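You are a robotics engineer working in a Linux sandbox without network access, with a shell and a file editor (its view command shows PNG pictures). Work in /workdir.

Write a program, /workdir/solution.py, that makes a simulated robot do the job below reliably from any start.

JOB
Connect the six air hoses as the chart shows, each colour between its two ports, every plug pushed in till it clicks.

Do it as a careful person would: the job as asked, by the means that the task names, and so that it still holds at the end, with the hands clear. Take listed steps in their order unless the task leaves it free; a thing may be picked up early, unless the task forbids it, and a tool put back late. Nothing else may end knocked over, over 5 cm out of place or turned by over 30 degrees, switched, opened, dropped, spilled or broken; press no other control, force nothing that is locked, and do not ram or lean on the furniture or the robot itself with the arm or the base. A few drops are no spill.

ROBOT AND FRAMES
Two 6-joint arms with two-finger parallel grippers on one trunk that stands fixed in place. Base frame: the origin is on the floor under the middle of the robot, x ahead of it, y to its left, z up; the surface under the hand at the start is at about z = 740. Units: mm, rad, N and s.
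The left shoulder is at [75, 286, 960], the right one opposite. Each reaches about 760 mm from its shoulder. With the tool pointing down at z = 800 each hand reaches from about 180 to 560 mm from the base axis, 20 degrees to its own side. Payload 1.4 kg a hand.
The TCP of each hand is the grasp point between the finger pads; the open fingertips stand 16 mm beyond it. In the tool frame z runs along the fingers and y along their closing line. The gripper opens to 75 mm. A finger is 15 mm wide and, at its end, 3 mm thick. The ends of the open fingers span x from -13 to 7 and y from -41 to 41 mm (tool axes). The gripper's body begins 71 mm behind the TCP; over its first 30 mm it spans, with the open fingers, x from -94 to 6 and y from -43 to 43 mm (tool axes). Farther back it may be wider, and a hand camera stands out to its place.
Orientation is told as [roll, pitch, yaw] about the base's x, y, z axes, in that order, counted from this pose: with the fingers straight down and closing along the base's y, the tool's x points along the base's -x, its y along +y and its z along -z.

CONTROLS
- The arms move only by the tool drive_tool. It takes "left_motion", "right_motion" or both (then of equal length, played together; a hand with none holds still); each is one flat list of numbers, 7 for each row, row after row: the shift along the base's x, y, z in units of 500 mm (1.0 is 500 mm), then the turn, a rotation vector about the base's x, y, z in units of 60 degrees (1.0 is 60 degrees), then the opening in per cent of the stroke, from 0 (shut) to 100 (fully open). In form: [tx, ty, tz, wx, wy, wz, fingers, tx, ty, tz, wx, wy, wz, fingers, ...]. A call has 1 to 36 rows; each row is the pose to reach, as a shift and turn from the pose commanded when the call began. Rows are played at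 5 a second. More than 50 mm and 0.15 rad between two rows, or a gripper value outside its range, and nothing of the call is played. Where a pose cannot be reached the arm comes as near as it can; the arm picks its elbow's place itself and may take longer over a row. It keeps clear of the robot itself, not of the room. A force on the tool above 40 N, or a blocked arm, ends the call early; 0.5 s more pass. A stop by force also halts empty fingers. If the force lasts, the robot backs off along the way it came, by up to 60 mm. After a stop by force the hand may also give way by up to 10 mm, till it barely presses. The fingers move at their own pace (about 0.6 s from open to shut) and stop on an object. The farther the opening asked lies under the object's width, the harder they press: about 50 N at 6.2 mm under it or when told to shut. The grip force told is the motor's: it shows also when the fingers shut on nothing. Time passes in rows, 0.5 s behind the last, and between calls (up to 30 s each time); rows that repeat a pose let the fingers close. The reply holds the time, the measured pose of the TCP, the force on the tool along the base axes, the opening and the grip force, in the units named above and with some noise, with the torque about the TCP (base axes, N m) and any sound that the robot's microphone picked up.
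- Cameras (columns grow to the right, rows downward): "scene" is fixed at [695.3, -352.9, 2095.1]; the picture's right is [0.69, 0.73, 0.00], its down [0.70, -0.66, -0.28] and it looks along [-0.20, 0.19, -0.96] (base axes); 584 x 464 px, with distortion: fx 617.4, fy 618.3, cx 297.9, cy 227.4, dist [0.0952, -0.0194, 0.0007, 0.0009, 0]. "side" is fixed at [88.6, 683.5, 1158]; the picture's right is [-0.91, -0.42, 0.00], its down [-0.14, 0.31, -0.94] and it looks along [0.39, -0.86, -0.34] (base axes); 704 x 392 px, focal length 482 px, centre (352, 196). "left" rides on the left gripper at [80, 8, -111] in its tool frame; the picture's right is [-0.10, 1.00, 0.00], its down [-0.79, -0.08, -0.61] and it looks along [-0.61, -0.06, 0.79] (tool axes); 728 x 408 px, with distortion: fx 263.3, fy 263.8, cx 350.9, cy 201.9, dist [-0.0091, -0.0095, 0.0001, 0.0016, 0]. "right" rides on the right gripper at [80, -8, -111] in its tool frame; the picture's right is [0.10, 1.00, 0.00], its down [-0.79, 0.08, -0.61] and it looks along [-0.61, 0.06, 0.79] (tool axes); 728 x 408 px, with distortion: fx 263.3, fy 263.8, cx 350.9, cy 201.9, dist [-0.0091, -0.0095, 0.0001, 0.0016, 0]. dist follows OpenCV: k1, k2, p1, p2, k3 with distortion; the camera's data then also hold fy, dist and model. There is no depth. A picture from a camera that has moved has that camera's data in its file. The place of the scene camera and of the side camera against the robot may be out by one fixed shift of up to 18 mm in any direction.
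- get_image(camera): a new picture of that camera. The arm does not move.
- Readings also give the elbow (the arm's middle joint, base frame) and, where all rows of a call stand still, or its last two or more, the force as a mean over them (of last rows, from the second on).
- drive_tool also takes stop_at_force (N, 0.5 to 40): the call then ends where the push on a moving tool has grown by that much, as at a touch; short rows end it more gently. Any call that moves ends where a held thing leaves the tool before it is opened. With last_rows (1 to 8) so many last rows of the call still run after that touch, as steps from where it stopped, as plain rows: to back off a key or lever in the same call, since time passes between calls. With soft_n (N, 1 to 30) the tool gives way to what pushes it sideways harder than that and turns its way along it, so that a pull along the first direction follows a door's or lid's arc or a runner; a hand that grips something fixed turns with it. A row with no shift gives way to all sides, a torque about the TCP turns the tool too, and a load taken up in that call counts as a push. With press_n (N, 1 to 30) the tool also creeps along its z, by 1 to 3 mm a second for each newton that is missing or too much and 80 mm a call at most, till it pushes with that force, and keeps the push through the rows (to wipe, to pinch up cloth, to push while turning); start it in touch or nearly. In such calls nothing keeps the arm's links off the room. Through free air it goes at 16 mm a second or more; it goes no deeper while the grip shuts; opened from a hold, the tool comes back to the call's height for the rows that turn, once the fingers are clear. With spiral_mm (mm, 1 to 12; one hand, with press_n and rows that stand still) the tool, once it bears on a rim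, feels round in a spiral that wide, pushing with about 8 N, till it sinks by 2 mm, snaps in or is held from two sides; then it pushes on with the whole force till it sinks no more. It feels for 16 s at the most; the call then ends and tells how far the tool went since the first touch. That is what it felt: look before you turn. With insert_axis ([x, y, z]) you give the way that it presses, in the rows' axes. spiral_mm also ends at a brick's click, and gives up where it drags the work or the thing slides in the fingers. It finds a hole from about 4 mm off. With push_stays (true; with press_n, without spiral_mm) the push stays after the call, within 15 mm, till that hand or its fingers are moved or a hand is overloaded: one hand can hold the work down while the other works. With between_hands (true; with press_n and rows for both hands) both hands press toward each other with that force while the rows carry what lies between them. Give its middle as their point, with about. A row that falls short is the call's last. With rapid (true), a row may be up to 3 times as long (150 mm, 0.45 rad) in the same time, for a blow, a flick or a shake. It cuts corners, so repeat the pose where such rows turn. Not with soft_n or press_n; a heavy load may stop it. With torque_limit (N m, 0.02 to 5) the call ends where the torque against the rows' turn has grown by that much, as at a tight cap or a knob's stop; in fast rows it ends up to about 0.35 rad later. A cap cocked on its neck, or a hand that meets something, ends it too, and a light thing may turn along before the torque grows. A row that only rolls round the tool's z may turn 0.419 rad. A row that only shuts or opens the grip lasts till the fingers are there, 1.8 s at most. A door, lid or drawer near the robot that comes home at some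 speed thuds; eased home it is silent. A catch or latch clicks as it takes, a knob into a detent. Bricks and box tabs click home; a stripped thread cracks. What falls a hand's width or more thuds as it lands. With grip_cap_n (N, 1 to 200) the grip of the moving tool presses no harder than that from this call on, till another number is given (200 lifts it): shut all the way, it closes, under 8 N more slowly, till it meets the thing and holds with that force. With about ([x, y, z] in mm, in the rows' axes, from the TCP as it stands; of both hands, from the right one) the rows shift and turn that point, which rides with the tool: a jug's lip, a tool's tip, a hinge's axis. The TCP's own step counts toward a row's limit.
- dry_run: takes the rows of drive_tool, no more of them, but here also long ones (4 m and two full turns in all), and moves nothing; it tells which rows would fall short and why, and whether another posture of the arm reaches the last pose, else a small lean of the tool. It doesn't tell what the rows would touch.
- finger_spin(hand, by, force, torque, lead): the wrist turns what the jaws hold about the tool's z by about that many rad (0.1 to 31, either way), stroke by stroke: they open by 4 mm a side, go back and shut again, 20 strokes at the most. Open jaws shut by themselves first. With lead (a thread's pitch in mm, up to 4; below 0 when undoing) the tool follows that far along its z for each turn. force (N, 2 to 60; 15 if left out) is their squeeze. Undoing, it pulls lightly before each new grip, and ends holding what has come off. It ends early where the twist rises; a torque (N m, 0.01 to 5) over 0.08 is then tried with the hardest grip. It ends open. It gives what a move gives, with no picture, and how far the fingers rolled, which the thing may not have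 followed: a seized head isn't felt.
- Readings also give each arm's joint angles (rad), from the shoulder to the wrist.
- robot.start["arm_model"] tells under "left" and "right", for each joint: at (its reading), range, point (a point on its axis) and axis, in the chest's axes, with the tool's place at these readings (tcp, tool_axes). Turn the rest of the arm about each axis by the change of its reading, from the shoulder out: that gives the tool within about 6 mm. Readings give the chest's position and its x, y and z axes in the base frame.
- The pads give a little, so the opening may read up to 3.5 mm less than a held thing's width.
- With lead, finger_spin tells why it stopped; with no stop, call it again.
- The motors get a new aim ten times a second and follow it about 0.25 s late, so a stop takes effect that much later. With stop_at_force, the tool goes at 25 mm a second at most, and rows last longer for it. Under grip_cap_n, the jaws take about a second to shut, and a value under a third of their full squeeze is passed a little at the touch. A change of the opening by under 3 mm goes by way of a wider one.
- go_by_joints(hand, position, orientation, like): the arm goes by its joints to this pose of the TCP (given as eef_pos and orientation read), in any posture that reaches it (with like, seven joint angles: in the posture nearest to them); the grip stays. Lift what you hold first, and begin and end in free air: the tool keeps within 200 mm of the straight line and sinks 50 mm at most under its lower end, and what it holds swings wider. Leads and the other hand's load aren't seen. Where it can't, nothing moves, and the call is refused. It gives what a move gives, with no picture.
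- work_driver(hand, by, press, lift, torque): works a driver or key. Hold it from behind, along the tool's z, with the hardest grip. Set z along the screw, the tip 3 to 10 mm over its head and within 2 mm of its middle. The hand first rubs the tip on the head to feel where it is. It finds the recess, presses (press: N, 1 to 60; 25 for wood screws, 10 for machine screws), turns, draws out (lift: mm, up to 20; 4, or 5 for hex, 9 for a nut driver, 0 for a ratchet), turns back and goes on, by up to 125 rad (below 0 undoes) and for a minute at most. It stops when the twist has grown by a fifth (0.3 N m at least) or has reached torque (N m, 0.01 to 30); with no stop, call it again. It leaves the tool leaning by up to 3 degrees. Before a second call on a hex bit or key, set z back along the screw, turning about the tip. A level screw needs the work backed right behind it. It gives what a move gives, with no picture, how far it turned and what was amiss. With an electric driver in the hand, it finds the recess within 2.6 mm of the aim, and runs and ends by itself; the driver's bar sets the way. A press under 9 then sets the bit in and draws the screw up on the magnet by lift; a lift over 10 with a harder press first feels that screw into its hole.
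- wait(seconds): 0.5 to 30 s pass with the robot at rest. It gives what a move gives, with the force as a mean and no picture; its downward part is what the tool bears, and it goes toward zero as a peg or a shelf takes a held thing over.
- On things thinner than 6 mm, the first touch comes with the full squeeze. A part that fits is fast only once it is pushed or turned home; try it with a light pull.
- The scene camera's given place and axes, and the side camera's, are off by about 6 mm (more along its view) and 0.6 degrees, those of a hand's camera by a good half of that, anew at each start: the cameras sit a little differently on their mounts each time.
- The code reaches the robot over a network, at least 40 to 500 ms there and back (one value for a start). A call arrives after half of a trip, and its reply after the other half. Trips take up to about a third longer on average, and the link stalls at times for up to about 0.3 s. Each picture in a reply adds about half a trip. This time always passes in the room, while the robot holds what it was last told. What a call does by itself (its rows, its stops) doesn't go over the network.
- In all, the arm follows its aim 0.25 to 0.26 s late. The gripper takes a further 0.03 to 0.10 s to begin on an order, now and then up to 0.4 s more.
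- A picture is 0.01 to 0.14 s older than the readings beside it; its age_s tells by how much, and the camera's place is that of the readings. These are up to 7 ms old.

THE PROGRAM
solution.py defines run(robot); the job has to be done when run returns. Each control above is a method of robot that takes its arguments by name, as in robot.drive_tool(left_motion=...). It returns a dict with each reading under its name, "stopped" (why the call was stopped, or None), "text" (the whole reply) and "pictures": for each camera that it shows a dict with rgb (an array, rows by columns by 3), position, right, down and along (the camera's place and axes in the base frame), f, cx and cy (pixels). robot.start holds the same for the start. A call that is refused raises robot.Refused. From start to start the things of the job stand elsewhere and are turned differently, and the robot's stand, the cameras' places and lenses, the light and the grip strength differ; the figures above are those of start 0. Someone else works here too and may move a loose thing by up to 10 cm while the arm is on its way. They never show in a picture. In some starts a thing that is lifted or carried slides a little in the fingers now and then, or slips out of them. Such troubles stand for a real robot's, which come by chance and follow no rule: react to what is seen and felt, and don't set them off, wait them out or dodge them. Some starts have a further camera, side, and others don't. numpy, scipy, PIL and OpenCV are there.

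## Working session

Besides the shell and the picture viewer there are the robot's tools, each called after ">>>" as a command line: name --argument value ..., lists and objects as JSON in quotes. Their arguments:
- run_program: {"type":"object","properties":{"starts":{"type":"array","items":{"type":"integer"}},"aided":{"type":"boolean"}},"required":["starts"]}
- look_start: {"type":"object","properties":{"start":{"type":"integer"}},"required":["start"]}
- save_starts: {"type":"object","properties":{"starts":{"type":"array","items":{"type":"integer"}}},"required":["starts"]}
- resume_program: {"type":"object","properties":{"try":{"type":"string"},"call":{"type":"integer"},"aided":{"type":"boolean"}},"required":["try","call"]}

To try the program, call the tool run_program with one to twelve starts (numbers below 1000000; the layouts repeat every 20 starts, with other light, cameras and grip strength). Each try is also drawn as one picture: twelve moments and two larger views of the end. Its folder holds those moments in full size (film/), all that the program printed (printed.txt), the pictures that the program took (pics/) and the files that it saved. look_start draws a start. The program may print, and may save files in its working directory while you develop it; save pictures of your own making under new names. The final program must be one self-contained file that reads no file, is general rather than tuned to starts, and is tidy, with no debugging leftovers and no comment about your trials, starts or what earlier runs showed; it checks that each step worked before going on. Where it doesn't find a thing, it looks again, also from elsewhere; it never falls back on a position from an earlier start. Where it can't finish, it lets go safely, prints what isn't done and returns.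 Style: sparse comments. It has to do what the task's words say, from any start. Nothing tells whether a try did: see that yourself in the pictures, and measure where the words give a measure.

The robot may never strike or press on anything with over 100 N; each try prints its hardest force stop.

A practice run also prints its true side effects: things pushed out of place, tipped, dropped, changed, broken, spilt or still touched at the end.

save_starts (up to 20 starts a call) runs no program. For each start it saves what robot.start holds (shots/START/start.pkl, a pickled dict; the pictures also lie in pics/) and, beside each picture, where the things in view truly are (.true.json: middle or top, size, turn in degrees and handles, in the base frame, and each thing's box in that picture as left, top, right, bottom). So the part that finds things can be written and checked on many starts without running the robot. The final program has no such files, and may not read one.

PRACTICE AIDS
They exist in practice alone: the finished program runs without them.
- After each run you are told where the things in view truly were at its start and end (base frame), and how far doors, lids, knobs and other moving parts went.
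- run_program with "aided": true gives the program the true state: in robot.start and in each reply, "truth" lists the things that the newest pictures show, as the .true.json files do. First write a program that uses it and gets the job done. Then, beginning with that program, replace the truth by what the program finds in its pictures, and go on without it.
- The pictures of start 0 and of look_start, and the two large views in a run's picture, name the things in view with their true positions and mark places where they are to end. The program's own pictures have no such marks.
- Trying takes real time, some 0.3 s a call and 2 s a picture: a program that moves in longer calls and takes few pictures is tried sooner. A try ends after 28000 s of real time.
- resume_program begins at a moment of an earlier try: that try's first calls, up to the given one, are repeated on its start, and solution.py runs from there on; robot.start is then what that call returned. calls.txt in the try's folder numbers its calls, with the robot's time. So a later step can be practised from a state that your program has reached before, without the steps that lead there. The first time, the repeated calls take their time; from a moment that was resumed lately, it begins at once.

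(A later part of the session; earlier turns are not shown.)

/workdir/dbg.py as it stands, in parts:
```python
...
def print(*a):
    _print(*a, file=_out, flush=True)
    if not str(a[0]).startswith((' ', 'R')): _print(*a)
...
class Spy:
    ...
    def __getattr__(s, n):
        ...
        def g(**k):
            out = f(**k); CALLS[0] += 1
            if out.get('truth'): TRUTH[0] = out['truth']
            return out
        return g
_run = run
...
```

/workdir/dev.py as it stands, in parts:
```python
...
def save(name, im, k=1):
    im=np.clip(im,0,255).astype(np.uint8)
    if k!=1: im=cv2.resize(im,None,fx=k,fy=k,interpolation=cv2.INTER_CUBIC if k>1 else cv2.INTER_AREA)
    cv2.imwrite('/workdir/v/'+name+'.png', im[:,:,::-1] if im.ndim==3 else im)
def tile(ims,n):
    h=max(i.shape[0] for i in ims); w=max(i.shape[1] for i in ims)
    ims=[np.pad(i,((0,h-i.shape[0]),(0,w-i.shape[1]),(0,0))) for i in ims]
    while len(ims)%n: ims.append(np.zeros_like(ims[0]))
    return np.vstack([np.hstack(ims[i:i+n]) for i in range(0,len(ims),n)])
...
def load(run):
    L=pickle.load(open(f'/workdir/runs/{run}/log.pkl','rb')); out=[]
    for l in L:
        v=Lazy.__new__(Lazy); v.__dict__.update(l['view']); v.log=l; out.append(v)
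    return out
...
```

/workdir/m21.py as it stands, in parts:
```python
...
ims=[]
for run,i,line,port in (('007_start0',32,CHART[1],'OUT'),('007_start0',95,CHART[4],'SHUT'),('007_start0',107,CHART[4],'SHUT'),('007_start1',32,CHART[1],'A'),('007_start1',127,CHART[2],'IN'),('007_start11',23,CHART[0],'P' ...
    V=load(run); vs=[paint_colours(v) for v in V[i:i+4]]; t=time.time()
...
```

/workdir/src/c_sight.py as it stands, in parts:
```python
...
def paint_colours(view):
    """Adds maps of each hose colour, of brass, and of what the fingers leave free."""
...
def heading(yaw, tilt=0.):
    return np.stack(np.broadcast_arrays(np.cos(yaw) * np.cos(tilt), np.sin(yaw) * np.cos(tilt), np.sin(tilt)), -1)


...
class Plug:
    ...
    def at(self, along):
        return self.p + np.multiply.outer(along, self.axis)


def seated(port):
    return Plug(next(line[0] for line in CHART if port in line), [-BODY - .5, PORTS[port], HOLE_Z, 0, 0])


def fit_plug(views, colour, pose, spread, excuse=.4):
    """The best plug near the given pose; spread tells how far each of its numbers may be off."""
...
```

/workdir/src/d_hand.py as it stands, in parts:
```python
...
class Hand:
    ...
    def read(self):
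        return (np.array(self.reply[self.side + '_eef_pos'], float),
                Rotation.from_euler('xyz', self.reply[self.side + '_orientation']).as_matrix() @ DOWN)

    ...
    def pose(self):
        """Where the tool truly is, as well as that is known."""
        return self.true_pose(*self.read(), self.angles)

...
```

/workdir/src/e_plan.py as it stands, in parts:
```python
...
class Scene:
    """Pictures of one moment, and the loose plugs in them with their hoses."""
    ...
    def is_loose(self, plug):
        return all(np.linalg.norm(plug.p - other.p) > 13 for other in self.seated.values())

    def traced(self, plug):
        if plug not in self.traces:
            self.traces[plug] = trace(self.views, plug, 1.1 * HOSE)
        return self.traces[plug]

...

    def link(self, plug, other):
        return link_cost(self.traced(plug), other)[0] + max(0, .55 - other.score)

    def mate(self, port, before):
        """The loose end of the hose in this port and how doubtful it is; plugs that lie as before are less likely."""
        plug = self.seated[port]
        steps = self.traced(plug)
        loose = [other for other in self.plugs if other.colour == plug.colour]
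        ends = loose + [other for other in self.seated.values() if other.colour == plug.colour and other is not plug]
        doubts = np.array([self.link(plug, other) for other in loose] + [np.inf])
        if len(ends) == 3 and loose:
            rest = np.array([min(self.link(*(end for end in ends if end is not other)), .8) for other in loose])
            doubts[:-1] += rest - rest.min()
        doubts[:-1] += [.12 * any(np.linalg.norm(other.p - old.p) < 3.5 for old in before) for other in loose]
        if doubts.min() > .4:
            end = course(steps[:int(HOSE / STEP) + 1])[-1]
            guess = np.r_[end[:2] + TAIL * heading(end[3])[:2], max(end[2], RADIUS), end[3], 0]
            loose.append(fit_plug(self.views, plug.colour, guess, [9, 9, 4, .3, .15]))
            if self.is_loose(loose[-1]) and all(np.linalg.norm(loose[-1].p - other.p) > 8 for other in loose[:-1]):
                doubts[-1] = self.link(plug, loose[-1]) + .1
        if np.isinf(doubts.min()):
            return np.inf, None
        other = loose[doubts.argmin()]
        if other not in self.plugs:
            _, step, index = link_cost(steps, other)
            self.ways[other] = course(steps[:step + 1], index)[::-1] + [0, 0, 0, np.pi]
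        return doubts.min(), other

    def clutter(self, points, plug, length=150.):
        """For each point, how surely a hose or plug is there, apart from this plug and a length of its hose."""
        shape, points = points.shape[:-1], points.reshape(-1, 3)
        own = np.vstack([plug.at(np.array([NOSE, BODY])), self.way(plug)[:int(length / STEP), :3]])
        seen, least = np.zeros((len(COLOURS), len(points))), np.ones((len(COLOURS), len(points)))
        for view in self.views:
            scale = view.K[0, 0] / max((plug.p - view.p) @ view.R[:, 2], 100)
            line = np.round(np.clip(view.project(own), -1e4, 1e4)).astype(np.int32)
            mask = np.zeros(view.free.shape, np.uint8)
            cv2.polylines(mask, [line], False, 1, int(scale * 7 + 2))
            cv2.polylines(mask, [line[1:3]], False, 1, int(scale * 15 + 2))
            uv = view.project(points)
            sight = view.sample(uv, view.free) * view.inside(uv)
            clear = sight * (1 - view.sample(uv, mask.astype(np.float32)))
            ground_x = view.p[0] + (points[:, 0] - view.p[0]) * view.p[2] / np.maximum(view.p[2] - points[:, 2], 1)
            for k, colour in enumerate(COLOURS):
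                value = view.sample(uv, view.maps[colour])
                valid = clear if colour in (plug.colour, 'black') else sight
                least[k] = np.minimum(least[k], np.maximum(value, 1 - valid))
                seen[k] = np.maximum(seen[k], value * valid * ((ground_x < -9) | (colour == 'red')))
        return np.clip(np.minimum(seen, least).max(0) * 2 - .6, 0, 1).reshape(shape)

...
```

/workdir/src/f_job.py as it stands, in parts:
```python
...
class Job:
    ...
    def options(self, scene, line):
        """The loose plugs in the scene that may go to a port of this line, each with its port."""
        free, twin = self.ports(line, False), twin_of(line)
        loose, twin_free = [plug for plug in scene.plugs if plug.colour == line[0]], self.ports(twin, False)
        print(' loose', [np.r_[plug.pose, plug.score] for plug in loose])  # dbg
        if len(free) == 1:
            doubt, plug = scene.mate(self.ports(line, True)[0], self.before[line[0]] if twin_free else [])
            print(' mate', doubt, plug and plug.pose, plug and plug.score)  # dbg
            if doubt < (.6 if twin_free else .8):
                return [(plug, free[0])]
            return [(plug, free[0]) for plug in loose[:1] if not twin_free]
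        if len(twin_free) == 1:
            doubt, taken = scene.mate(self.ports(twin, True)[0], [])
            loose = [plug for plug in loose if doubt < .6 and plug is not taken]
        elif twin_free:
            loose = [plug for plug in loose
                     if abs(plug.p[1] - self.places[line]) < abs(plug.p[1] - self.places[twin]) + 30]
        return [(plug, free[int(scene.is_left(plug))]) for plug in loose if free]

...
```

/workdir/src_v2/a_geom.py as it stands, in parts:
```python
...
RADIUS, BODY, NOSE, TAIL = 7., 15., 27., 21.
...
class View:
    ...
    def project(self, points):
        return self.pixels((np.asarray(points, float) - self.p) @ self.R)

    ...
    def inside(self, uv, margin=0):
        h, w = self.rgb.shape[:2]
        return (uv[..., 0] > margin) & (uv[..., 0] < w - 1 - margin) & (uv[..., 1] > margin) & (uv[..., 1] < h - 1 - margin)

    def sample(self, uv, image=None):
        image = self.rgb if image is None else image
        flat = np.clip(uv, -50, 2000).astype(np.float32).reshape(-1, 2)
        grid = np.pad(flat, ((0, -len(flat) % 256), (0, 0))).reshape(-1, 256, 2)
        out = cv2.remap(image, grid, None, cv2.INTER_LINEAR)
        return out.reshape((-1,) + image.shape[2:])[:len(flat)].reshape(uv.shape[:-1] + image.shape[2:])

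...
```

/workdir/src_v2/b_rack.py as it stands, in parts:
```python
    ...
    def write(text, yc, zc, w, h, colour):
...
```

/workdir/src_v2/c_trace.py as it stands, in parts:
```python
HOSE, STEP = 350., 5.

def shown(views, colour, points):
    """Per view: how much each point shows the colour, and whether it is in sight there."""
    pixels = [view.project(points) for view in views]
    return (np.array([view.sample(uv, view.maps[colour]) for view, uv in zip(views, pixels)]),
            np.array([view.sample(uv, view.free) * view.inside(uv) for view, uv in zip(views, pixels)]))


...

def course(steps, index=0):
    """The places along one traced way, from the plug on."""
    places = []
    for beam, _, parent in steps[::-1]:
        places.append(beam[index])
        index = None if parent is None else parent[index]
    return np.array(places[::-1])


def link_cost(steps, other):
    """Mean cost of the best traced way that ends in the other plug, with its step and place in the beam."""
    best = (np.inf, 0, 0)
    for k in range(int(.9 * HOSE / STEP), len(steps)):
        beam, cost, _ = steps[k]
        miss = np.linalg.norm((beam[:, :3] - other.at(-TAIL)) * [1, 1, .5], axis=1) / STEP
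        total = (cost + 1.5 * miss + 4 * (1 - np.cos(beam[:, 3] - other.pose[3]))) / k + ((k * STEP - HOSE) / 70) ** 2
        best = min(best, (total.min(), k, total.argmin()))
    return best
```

View /workdir/v/a.png

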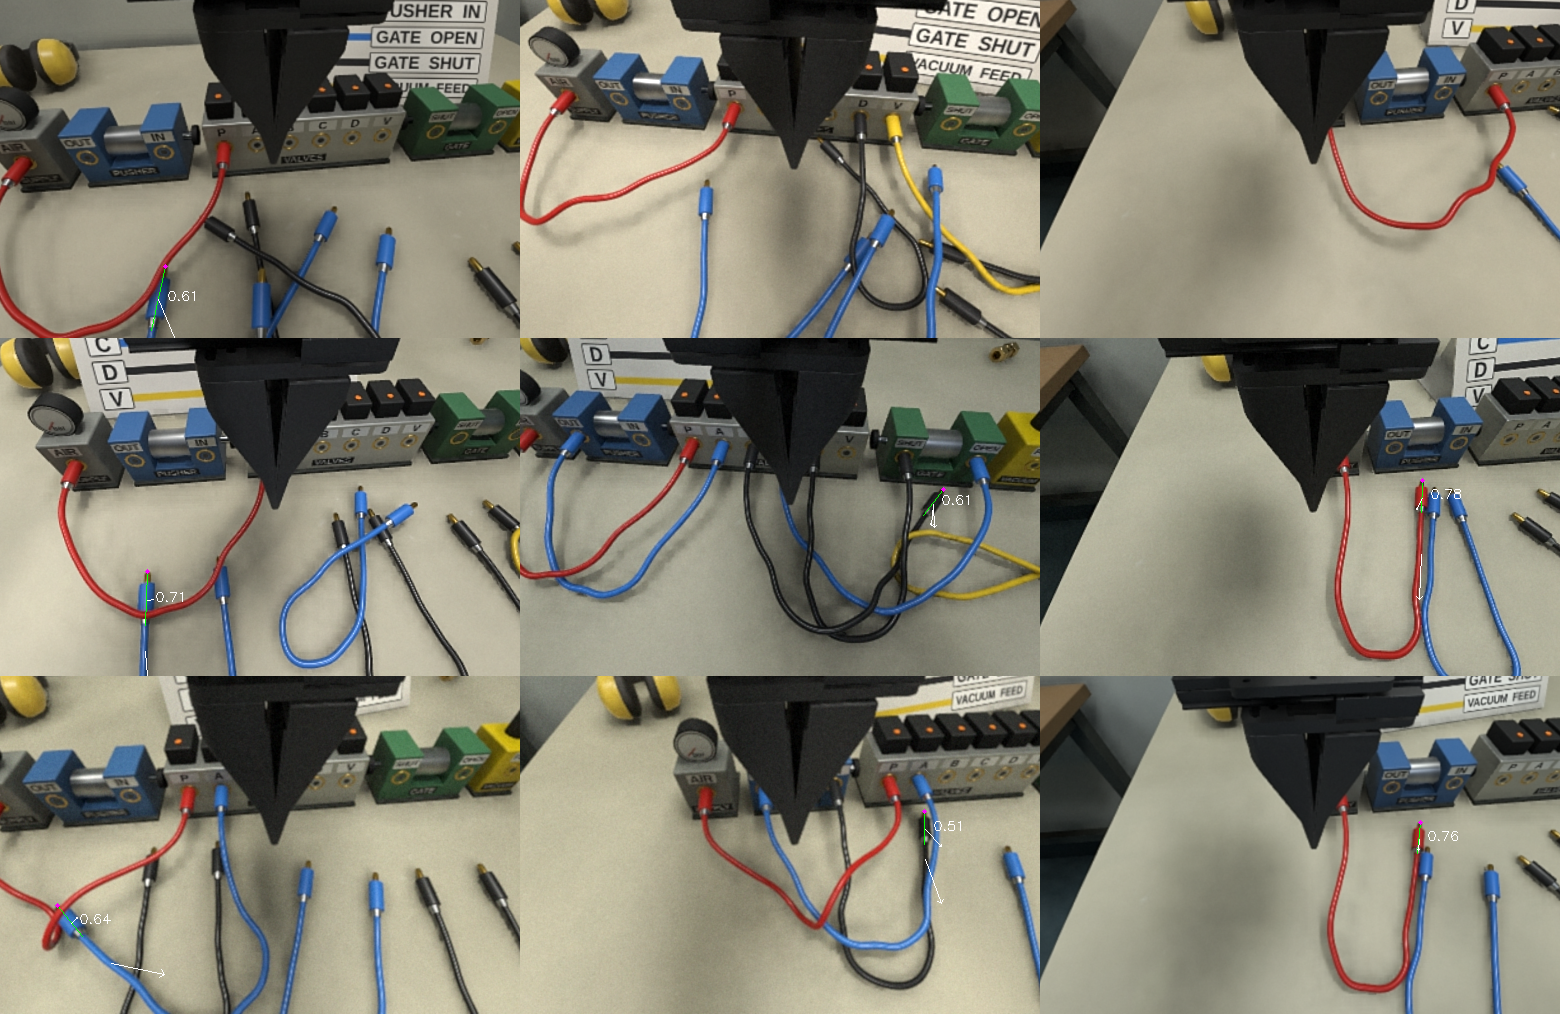

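```bash
cd /workdir && cat > m26.py <<'EOF'
from dev import *
ims=[]
V=load('007_start0')
for i in (95,99,103,114,133,152):
    vs=[paint_colours(v) for v in V[i:i+4]]
    sc=Scene(vs,vs[0].log['filled'],['black']); s=sc.seated['D']
    print(i)
    for p in sc.plugs:
        a,b=link_cost(sc.traced(s),p),link_cost(sc.traced(p),s)
        print('  ',np.r_[p.pose,p.score],'fwd %.2f %d back %.2f %d'%(a[0],a[1]*5,b[0],b[1]*5))
    if i in (95,133):
      for v in vs[:3]:
        im=cv2.resize(np.clip(v.rgb,0,255).astype(np.uint8),None,fx=2,fy=2,interpolation=cv2.INTER_CUBIC)
        for p,c in zip([s]+sc.plugs,[(0,255,0),(255,0,255),(0,255,255),(255,255,255),(255,0,0)]):
            for u in (v.project(sc.way(p)[:,:3])*2).astype(int): cv2.circle(im,tuple(u.tolist()),1,c,-1)
        u=(v.project([-110,-90,10])*2).astype(float); ims.append(cv2.getRectSubPix(im,(520,520),tuple(u))[::-1,::-1])
save('a',tile(ims,3))
EOF
python m26.py
```

```text
95
   [-173.32 -136.61    8.15    1.01   -0.01    0.79] fwd 0.78 350 back 0.73 355
   [-130.2  -137.46    9.34    1.28   -0.07    0.55] fwd 0.90 350 back 0.85 360
   [-25.13 -26.86   7.     0.68   0.     0.5 ] fwd 1.50 355 back 1.52 370
99
   [-173.44 -136.58    8.14    1.04    0.11    0.74] fwd 0.79 350 back 0.76 365
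   [-129.28 -136.24    8.62   -1.86    0.14    0.54] fwd 0.99 350 back 1.28 345
103
   [-173.26 -136.59    8.19    1.     -0.01    0.77] fwd 0.76 345 back 0.74 355
   [-130.73 -138.34    9.17    1.28   -0.04    0.55] fwd 0.87 350 back 0.85 365
   [-26.   -28.14   7.     0.7    0.     0.54] fwd 1.48 350 back 1.52 370
   [-136.97 -125.19   19.71   -1.02   -0.11    0.44] fwd 0.92 345 back 1.06 365
114
   [-172.72 -136.15    7.      0.98    0.      0.75] fwd 0.79 345 back 0.73 365
   [-130.27 -139.81    9.4     1.24   -0.04    0.52] fwd 0.90 350 back 0.84 365
133
   [-185.64 -106.2     7.      1.56    0.      0.57] fwd 0.89 340 back 0.55 360
   [-25.13 -27.46   7.     0.7    0.     0.55] fwd 1.38 360 back 1.34 360
   [ -73.61 -120.6     7.      1.1     0.      0.47] fwd 0.95 350 back 0.84 360
152
   [-27.35 -26.46   7.     0.76   0.     0.55] fwd 1.41 360 back 0.29 350
```

View /workdir/v/a.png

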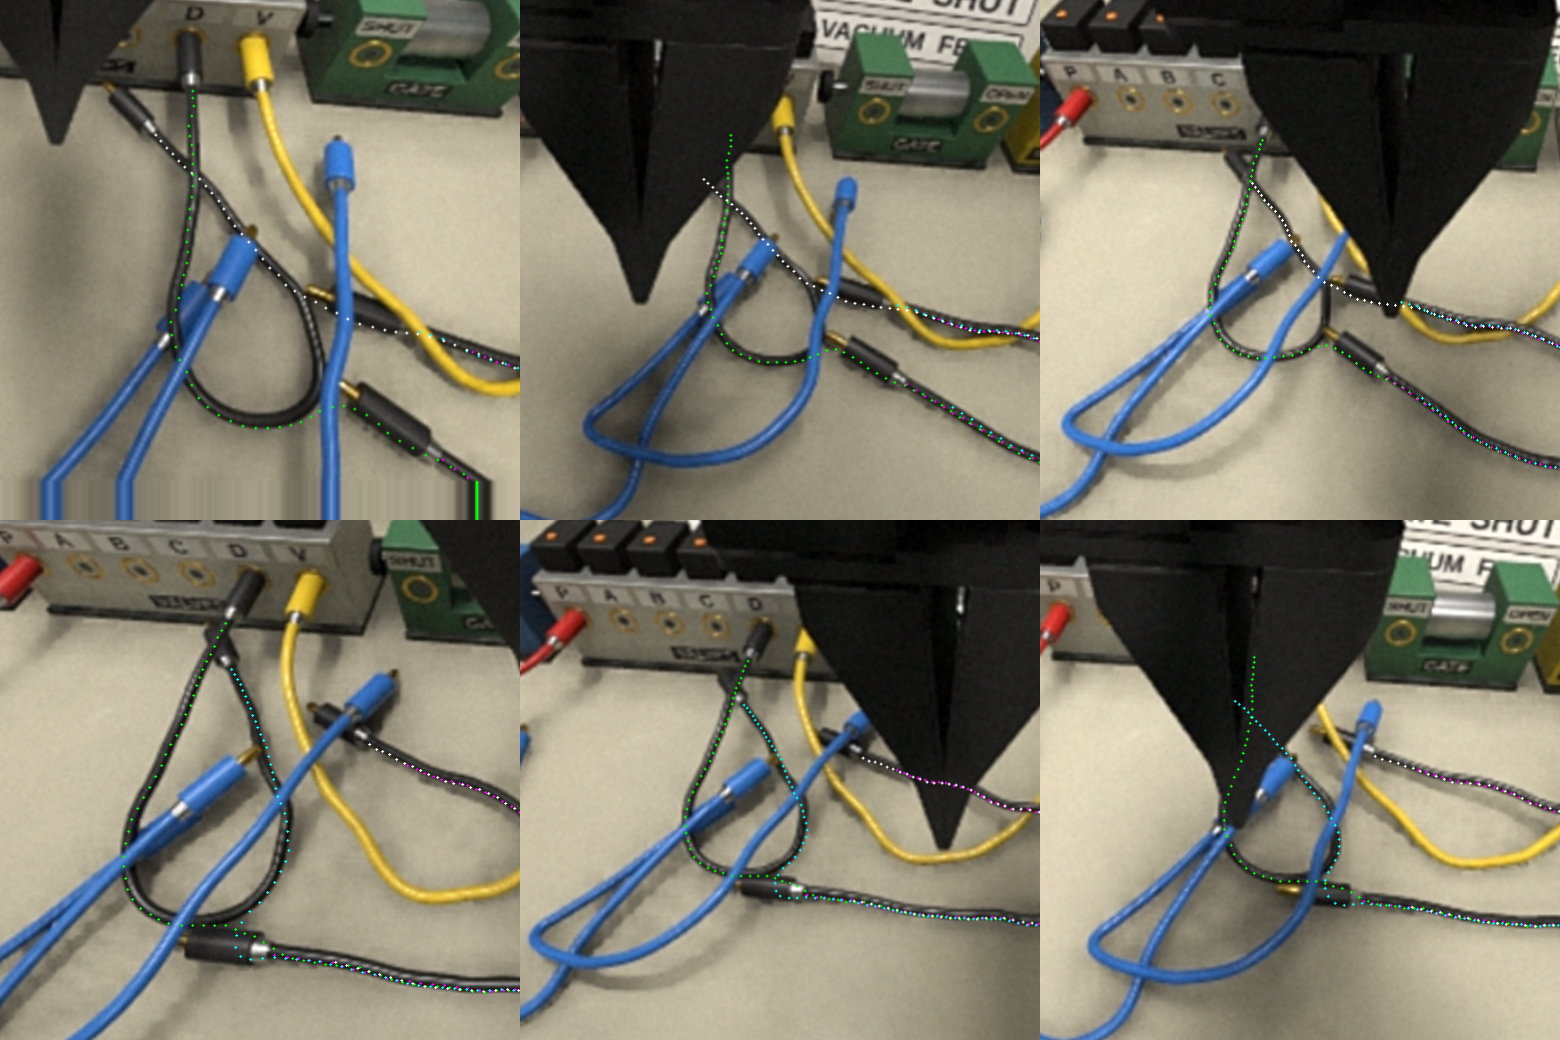

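```bash
cd /workdir && cat > m27.py <<'EOF'
from dev import *
def trace2(views, plug, length, cell=25, cap=20, width=450, excuse=.45, fresh=0):
    bends, rises = (a.ravel() for a in np.meshgrid(np.radians([0, -8, 8, -18, 18, -32, 32]), [0, -1.8, 1.8]))
    effort = 2.2 * bends ** 2 + .04 * abs(rises)
    beam, cost = np.r_[plug.at(-TAIL), plug.pose[3] + np.pi][None], np.zeros(1)
    steps = [(beam, cost, None)]; recent=np.zeros(1)
    for _ in range(int(length / STEP)):
        parent = np.repeat(np.arange(len(beam)), len(bends))
        yaw = (beam[:, 3:] + bends).ravel()
        points = beam[parent, :3] + STEP * heading(yaw)
        points[:, 2] = np.clip((beam[:, 2:3] + rises).ravel(), 3, 75)
        core, sight = shown(views, plug.colour, points)
        flanks = [shown(views, plug.colour, points + side * heading(yaw + np.pi / 2))[0] for side in (-6, 6)]
        hid = shown(views, 'not ' + plug.colour, points)[0] * (1 - core) * excuse
        match = (sight * (core + hid - .5 * np.minimum(*flanks))).sum(0) + .4 * .3
        miss = 1 - match / (sight.sum(0) + .3)
        total = (cost[:, None] + effort).ravel() + miss + 3 * (points[:, 0] > -2)
        rec = .75 * recent[parent] + miss
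        order = np.argsort(total + fresh * rec)
        cells = np.round(np.c_[points[order] / [2.5, 2.5, 3.6], yaw[order] / .25]).astype(int) @ [1, 500, 250000, 25000000]
        keep = order[np.sort(np.unique(cells, return_index=True)[1])]
        if cap:
            area = np.floor(points[keep, :2] / cell).astype(int) @ [1, 100]
            by = np.argsort(area, kind='stable')
            rank = np.empty(len(keep), int); rank[by] = np.arange(len(keep)) - np.searchsorted(area[by], area[by])
            keep = keep[rank < cap]
        keep = keep[:width]; keep = keep[np.argsort(total[keep])]
        beam, cost, recent = np.c_[points[keep], yaw[keep]], total[keep], rec[keep]
        steps.append((beam, cost, parent[keep]))
    return steps
cases=[]
V=load('007_start0')
for i in (95,103,114,133,152):
    vs=[paint_colours(v) for v in V[i:i+4]]
    cases.append((vs,seated('D'),Plug('black',[-25.5,-27,7,.7,0]),Plug('black',[-173,-136.5,8,1,0] if i<130 else [-185.6,-106,7,1.56,0])))
for run in ('007_start6','007_start7','007_start8','007_start9','007_start11','007_start14'):
    V=load(run); n=len(V)
    L=[paint_colours(v) for v in V[n-8:n-4]]; R=[paint_colours(v) for v in V[n-4:]]
    cases+=[(L,seated('IN'),seated('B'),seated('D')),(L,seated('OUT'),seated('A'),seated('C')),(R,seated('SHUT'),seated('D'),seated('B')),(R,seated('OPEN'),seated('C'),seated('A'))]
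for kw in (dict(cap=0,width=400,excuse=0),dict(cap=0,width=400),dict(),dict(cell=30,cap=30),dict(fresh=2),dict(fresh=3,cap=0),dict(fresh=3,cap=40,cell=30)):
    t=time.time(); T=[];F=[]
    for vs,a,b,c in cases:
        s=trace2(vs,a,1.1*HOSE,**kw); T.append(link_cost(s,b)[0]); F.append(link_cost(s,c)[0])
    print(kw,'%.2f s'%((time.time()-t)/len(cases))); print(' true',np.array(T)); print(' false',np.array(F))
EOF
python m27.py
```

```text
{'cap': 0, 'width': 400, 'excuse': 0} 0.57 s
 true [1.5  1.48 1.51 1.38 1.4  0.24 0.2  0.34 0.16 0.25 0.16 0.23 0.17 0.26 0.16 0.26 0.17 0.23 0.23 0.26 0.17 0.17 0.28 0.16 0.21 0.16 0.32 0.21 0.13]
 false [0.78 0.76 0.79 0.87 0.92 0.5  0.48 0.61 0.44 0.51 0.43 0.49 0.44 0.52 0.44 0.53 0.43 0.48 0.51 0.52 0.43 0.43 0.55 0.43 0.47 0.42 0.6  0.48 0.41]
{'cap': 0, 'width': 400} 0.57 s
 true [0.27 0.26 0.7  0.23 0.25 0.24 0.2  0.31 0.15 0.23 0.16 0.22 0.16 0.24 0.15 0.24 0.17 0.22 0.21 0.22 0.16 0.17 0.24 0.16 0.2  0.16 0.28 0.19 0.13]
 false [0.75 0.72 0.77 0.85 0.9  0.5  0.47 0.57 0.44 0.5  0.43 0.48 0.43 0.49 0.43 0.51 0.43 0.47 0.49 0.48 0.43 0.43 0.52 0.43 0.46 0.42 0.55 0.46 0.41]
{} 0.61 s
 true [0.29 0.28 0.82 0.27 0.48 0.24 0.19 0.32 0.15 0.23 0.16 0.22 0.16 0.24 0.15 0.25 0.17 0.22 0.21 0.22 0.17 0.17 0.24 0.16 0.2  0.16 0.29 0.19 0.13]
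 false [0.77 0.68 0.76 0.63 0.85 0.51 0.48 0.51 0.44 0.5  0.44 0.44 0.43 0.51 0.43 0.47 0.44 0.48 0.5  0.5  0.44 0.43 0.52 0.44 0.46 0.43 0.56 0.47 0.41]
{'cell': 30, 'cap': 30} 0.62 s
 true [0.45 0.28 0.85 0.25 0.81 0.24 0.2  0.31 0.15 0.23 0.16 0.22 0.16 0.24 0.15 0.25 0.17 0.22 0.21 0.22 0.16 0.17 0.24 0.16 0.2  0.16 0.29 0.19 0.13]
 false [0.72 0.64 0.72 0.61 0.63 0.51 0.48 0.58 0.44 0.5  0.44 0.47 0.43 0.5  0.44 0.47 0.44 0.49 0.5  0.5  0.43 0.43 0.53 0.44 0.46 0.43 0.56 0.47 0.41]
{'fresh': 2} 0.63 s
 true [0.25 0.24 0.27 0.23 0.58 0.23 0.17 0.28 0.12 0.2  0.13 0.22 0.14 0.23 0.14 0.21 0.15 0.21 0.17 0.22 0.14 0.16 0.21 0.16 0.18 0.15 0.26 0.18 0.12]
 false [0.74 0.65 0.71 0.69 0.59 0.51 0.45 0.53 0.41 0.48 0.42 0.48 0.42 0.49 0.43 0.49 0.41 0.48 0.46 0.49 0.41 0.44 0.5  0.43 0.45 0.42 0.53 0.46 0.41]
{'fresh': 3, 'cap': 0} 0.67 s
 true [1.46 0.25 0.28 0.23 0.25 0.23 0.16 0.27 0.12 0.21 0.13 0.21 0.14 0.23 0.14 0.21 0.15 0.21 0.18 0.21 0.15 0.16 0.21 0.15 0.18 0.15 0.25 0.19 0.11]
 false [0.73 0.71 0.74 0.86 0.92 0.5  0.44 0.54 0.41 0.47 0.41 0.46 0.41 0.49 0.42 0.48 0.41 0.47 0.46 0.49 0.41 0.43 0.49 0.43 0.44 0.42 0.52 0.46 0.4 ]
{'fresh': 3, 'cap': 40, 'cell': 30} 0.66 s
 true [0.26 0.25 0.28 0.23 0.52 0.23 0.16 0.27 0.12 0.21 0.13 0.22 0.14 0.23 0.14 0.21 0.15 0.21 0.18 0.22 0.15 0.16 0.21 0.15 0.18 0.15 0.25 0.19 0.11]
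 false [0.72 0.65 0.74 0.64 0.68 0.49 0.45 0.54 0.41 0.47 0.42 0.48 0.42 0.49 0.43 0.49 0.42 0.49 0.47 0.5  0.42 0.44 0.49 0.44 0.44 0.42 0.52 0.48 0.4 ]
```

```bash
cd /workdir && python - <<'EOF'
def sub(f, a, b):
    s=open(f).read(); assert s.count(a)==1,(f,a,s.count(a)); open(f,'w').write(s.replace(a,b))
f='src/c_trace.py'
s=open(f).read()
a=s.index("def shown("); b=s.index("def course(")
s=s[:a]+'''def hose_match(views, colour, points, yaws):
    """How well each point shows a thin hose of this colour, or another that may hide it; at most 1."""
    side = 6 * heading(yaws + np.pi / 2)
    match, weight = .12, .3
    for view in views:
        uv = view.project([points, points + side, points - side])
        core, *flanks = view.sample(uv, view.maps[colour])
        hidden = view.sample(uv[0], view.maps['not ' + colour]) * (1 - core)
        sight = view.sample(uv[0], view.free) * view.inside(uv[0])
        match, weight = match + sight * (core + .45 * hidden - .5 * np.minimum(*flanks)), weight + sight
    return match / weight


def trace(views, plug, length):
    """Beam search along the plug's hose; per step the places (x, y, z, yaw), their costs and parents."""
    bends, rises = (a.ravel() for a in np.meshgrid(np.radians([0, -8, 8, -18, 18, -32, 32]), [0, -1.8, 1.8]))
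    effort = 2.2 * bends ** 2 + .04 * abs(rises)
    beam, cost, lately = np.r_[plug.at(-TAIL), plug.pose[3] + np.pi][None], np.zeros(1), np.zeros(1)
    steps = [(beam, cost, None)]
    for _ in range(int(length / STEP)):
        parent = np.repeat(np.arange(len(beam)), len(bends))
        yaw = (beam[:, 3:] + bends).ravel()
        points = beam[parent, :3] + STEP * heading(yaw)
        points[:, 2] = np.clip((beam[:, 2:3] + rises).ravel(), 3, 75)
        miss = 1 - hose_match(views, plug.colour, points, yaw)
        total, lately = (cost[:, None] + effort).ravel() + miss + 3 * (points[:, 0] > -2), .75 * lately[parent] + miss
        order = np.argsort(total + 3 * lately)
        cells = np.round(np.c_[points[order] / [2.5, 2.5, 3.6], yaw[order] / .25]).astype(int) @ [1, 500, 250000, 25000000]
        keep = order[np.sort(np.unique(cells, return_index=True)[1])[:520]]
        keep = keep[np.argsort(total[keep])]
        beam, cost, lately = np.c_[points[keep], yaw[keep]], total[keep], lately[keep]
        steps.append((beam, cost, parent[keep]))
    return steps


'''+s[b:]
s=s.replace("cost + 1.5 * miss +","cost + 2.2 * miss +")
open(f,'w').write(s)
f='src/e_plan.py'
s=open(f).read()
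a=s.index("    def link(self"); b=s.index("    def clutter(")
s=s[:a]+'''    def link(self, plug, other):
        """The doubt that both plugs are on one hose, traced from either end, and its way from the first."""
        (cost, step, index), back = link_cost(self.traced(plug), other), link_cost(self.traced(other), plug)
        way = (course(self.traced(plug)[:step + 1], index) if cost < back[0] else
               course(self.traced(other)[:back[1] + 1], back[2])[::-1] + [0, 0, 0, np.pi])
        return min(cost, back[0]) + max(0, .55 - min(plug.score, other.score)), way

    def mate(self, port, before):
        """The loose end of the hose in this port and how doubtful it is; plugs that lie as before are less likely."""
        plug = self.seated[port]
        loose = [other for other in self.plugs if other.colour == plug.colour]
        ends = loose + [other for other in self.seated.values() if other.colour == plug.colour and other is not plug]
        doubts = np.array([self.link(other, plug)[0] for other in loose] + [np.inf])
        if len(ends) == 3 and loose:
            rest = np.array([min(self.link(*(end for end in ends if end is not other))[0], .8) for other in loose])
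            doubts[:-1] += rest - rest.min()
        doubts[:-1] += [.12 * any(np.linalg.norm(other.p - old.p) < 3.5 for old in before) for other in loose]
        if doubts.min() > .4:
            end = course(self.traced(plug)[:int(HOSE / STEP) + 1])[-1]
            guess = np.r_[end[:2] + TAIL * heading(end[3])[:2], max(end[2], RADIUS), end[3], 0]
            loose.append(fit_plug(self.views, plug.colour, guess, [9, 9, 4, .3, .15]))
            if self.is_loose(loose[-1]) and all(np.linalg.norm(loose[-1].p - other.p) > 8 for other in loose[:-1]):
                doubts[-1] = self.link(loose[-1], plug)[0] + .1
        if np.isinf(doubts.min()):
            return np.inf, None
        other = loose[doubts.argmin()]
        if doubts.min() < .6:
            self.ways[other] = self.link(other, plug)[1]
        return doubts.min(), other

'''+s[b:]
open(f,'w').write(s)
EOF
sed -i 's/^ims=\[\]$/ims=[]/' m26.py; python m26.py; python m21.py | grep -A1 "^007"
```

```text
95
   [-173.32 -136.61    8.15    1.01   -0.01    0.79] fwd 0.92 340 back 0.97 365
   [-130.2  -137.46    9.34    1.28   -0.07    0.55] fwd 1.09 345 back 1.15 370
   [-25.13 -26.86   7.     0.68   0.     0.5 ] fwd 0.27 350 back 2.02 375
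99
   [-173.44 -136.58    8.14    1.04    0.11    0.74] fwd 0.90 345 back 0.97 370
   [-129.28 -136.24    8.62   -1.86    0.14    0.54] fwd 1.00 340 back 1.57 375
103
   [-173.26 -136.59    8.19    1.     -0.01    0.77] fwd 0.89 345 back 0.97 365
   [-130.73 -138.34    9.17    1.28   -0.04    0.55] fwd 1.06 345 back 1.15 365
   [-26.   -28.14   7.     0.7    0.     0.54] fwd 0.25 350 back 2.03 380
   [-136.97 -125.19   19.71   -1.02   -0.11    0.44] fwd 1.07 335 back 1.40 375
114
   [-172.72 -136.15    7.      0.98    0.      0.75] fwd 0.92 340 back 0.96 370
   [-130.27 -139.81    9.4     1.24   -0.04    0.52] fwd 1.09 345 back 1.12 370
133
   [-185.64 -106.2     7.      1.56    0.      0.57] fwd 1.11 335 back 0.68 365
   [-25.13 -27.46   7.     0.7    0.     0.55] fwd 0.23 350 back 0.26 350
   [ -73.61 -120.6     7.      1.1     0.      0.47] fwd 0.89 340 back 1.12 365
152
   [-27.35 -26.46   7.     0.76   0.     0.55] fwd 0.25 350 back 0.25 350
007_start0 32 [array([-150.14,   60.58,   20.65,   -0.08,    0.02,    0.76]), array([-84.49,  -6.55,   8.08,  -0.65,  -0.07,   0.74]), array([-115.39,  -53.47,    8.53,   -0.56,   -0.02,    0.72]), array([-133.6 ,  142.03,    8.12,   -0.  ,   -0.06,    0.61])]
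  mate 0.00 [-133.6   142.03    8.12   -0.     -0.06] 0.6133426711934185
--
007_start0 95 [array([-173.32, -136.61,    8.15,    1.01,   -0.01,    0.79]), array([-130.2 , -137.46,    9.34,    1.28,   -0.07,    0.55]), array([-25.13, -26.86,   7.  ,   0.68,   0.  ,   0.5 ])]
  mate 0.32 [-25.13 -26.86   7.     0.68   0.  ] 0.4987573265523501
--
007_start0 107 [array([-26.67, -25.58,   7.  ,   0.66,   0.  ,   0.55]), array([-130.25, -139.31,    7.  ,    1.34,    0.  ,    0.53]), array([-167.98,  -98.58,    7.  ,   -1.25,    0.  ,    0.44])]
  mate 0.77 [-150.62 -235.92    7.98    4.82   -0.16] 0.15194970882908296
--
007_start1 32 [array([-60.27, -20.83,   7.  ,  -0.31,   0.  ,   0.76]), array([-85.11, -53.19,  19.55,  -1.1 ,   0.06,   0.76]), array([-142.6 ,  208.17,    7.  ,    0.15,    0.  ,    0.71]), array([-133.25,  138.88,    7.  ,    0.12,    0.  ,    0.63])]
  mate 0.00 [-142.6   208.17    7.      0.15    0.  ] 0.7082497080000534
--
007_start1 127 [array([ -36.45, -193.69,    7.  ,   -0.69,    0.  ,    0.61])]
  mate 0.16 [ -36.45 -193.69    7.     -0.69    0.  ] 0.6064313628067736
--
007_start11 23 [array([-49.87, 207.23,   7.  ,  -0.36,   0.  ,   0.78])]
  mate 0.16 [-49.87 207.23   7.    -0.36   0.  ] 0.7844204224683345
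--
007_start8 41 [array([-123.85,  -94.91,    7.  ,   -0.33,    0.  ,    0.78]), array([-103.9 ,  -27.68,    7.  ,   -0.32,    0.  ,    0.74]), array([-122.38,  196.82,    8.36,    0.85,   -0.06,    0.64])]
  mate 0.11 [-122.38  196.82    8.36    0.85   -0.06] 0.6369970329239443
--
007_start8 59 [array([-126.69, -146.27,    7.  ,   -0.11,    0.  ,    0.75]), array([-128.07, -216.02,    7.  ,   -0.11,    0.  ,    0.74]), array([-47.8 ,  50.16,   7.  ,  -0.38,   0.  ,   0.51])]
  mate 0.27 [-47.8   50.16   7.    -0.38   0.  ] 0.5105743856918611
--
007_start9 23 [array([-54.44, 207.99,   7.  ,  -0.41,   0.  ,   0.76])]
  mate 0.19 [-54.44 207.99   7.    -0.41   0.  ] 0.7622791887652675
```

```bash
cd /workdir && python - <<'EOF'
def sub(f, a, b):
    s=open(f).read(); assert s.count(a)==1,(f,a,s.count(a)); open(f,'w').write(s.replace(a,b))
sub('src/e_plan.py', "        if doubts.min() < .6:\n            self.ways", "        if doubts.min() < .6 or other not in self.plugs:\n            self.ways")
f='src/f_job.py'
sub(f, "if doubt < (.6 if twin_free else .8):", "if doubt < (.6 if twin_free else .8) + .025 * self.troubles[line]:")
sub(f, """            loose = [plug for plug in loose if doubt < .6 and plug is not taken]
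""", """            loose = [plug for plug in loose if plug is not taken and (
                doubt < .6 or any(scene.link(plug, other)[0] < .4 for other in loose if other is not plug))]
""")
sub('dbg.py', "            return out\n", "            if out.get('clock', 0) > 1300: raise SystemError('dev time cap')\n            return out\n")
EOF
cat src/*.py dbg.py > solution.py && python -c "import solution" && rm -f debug.txt
```

```text
(no output)
```

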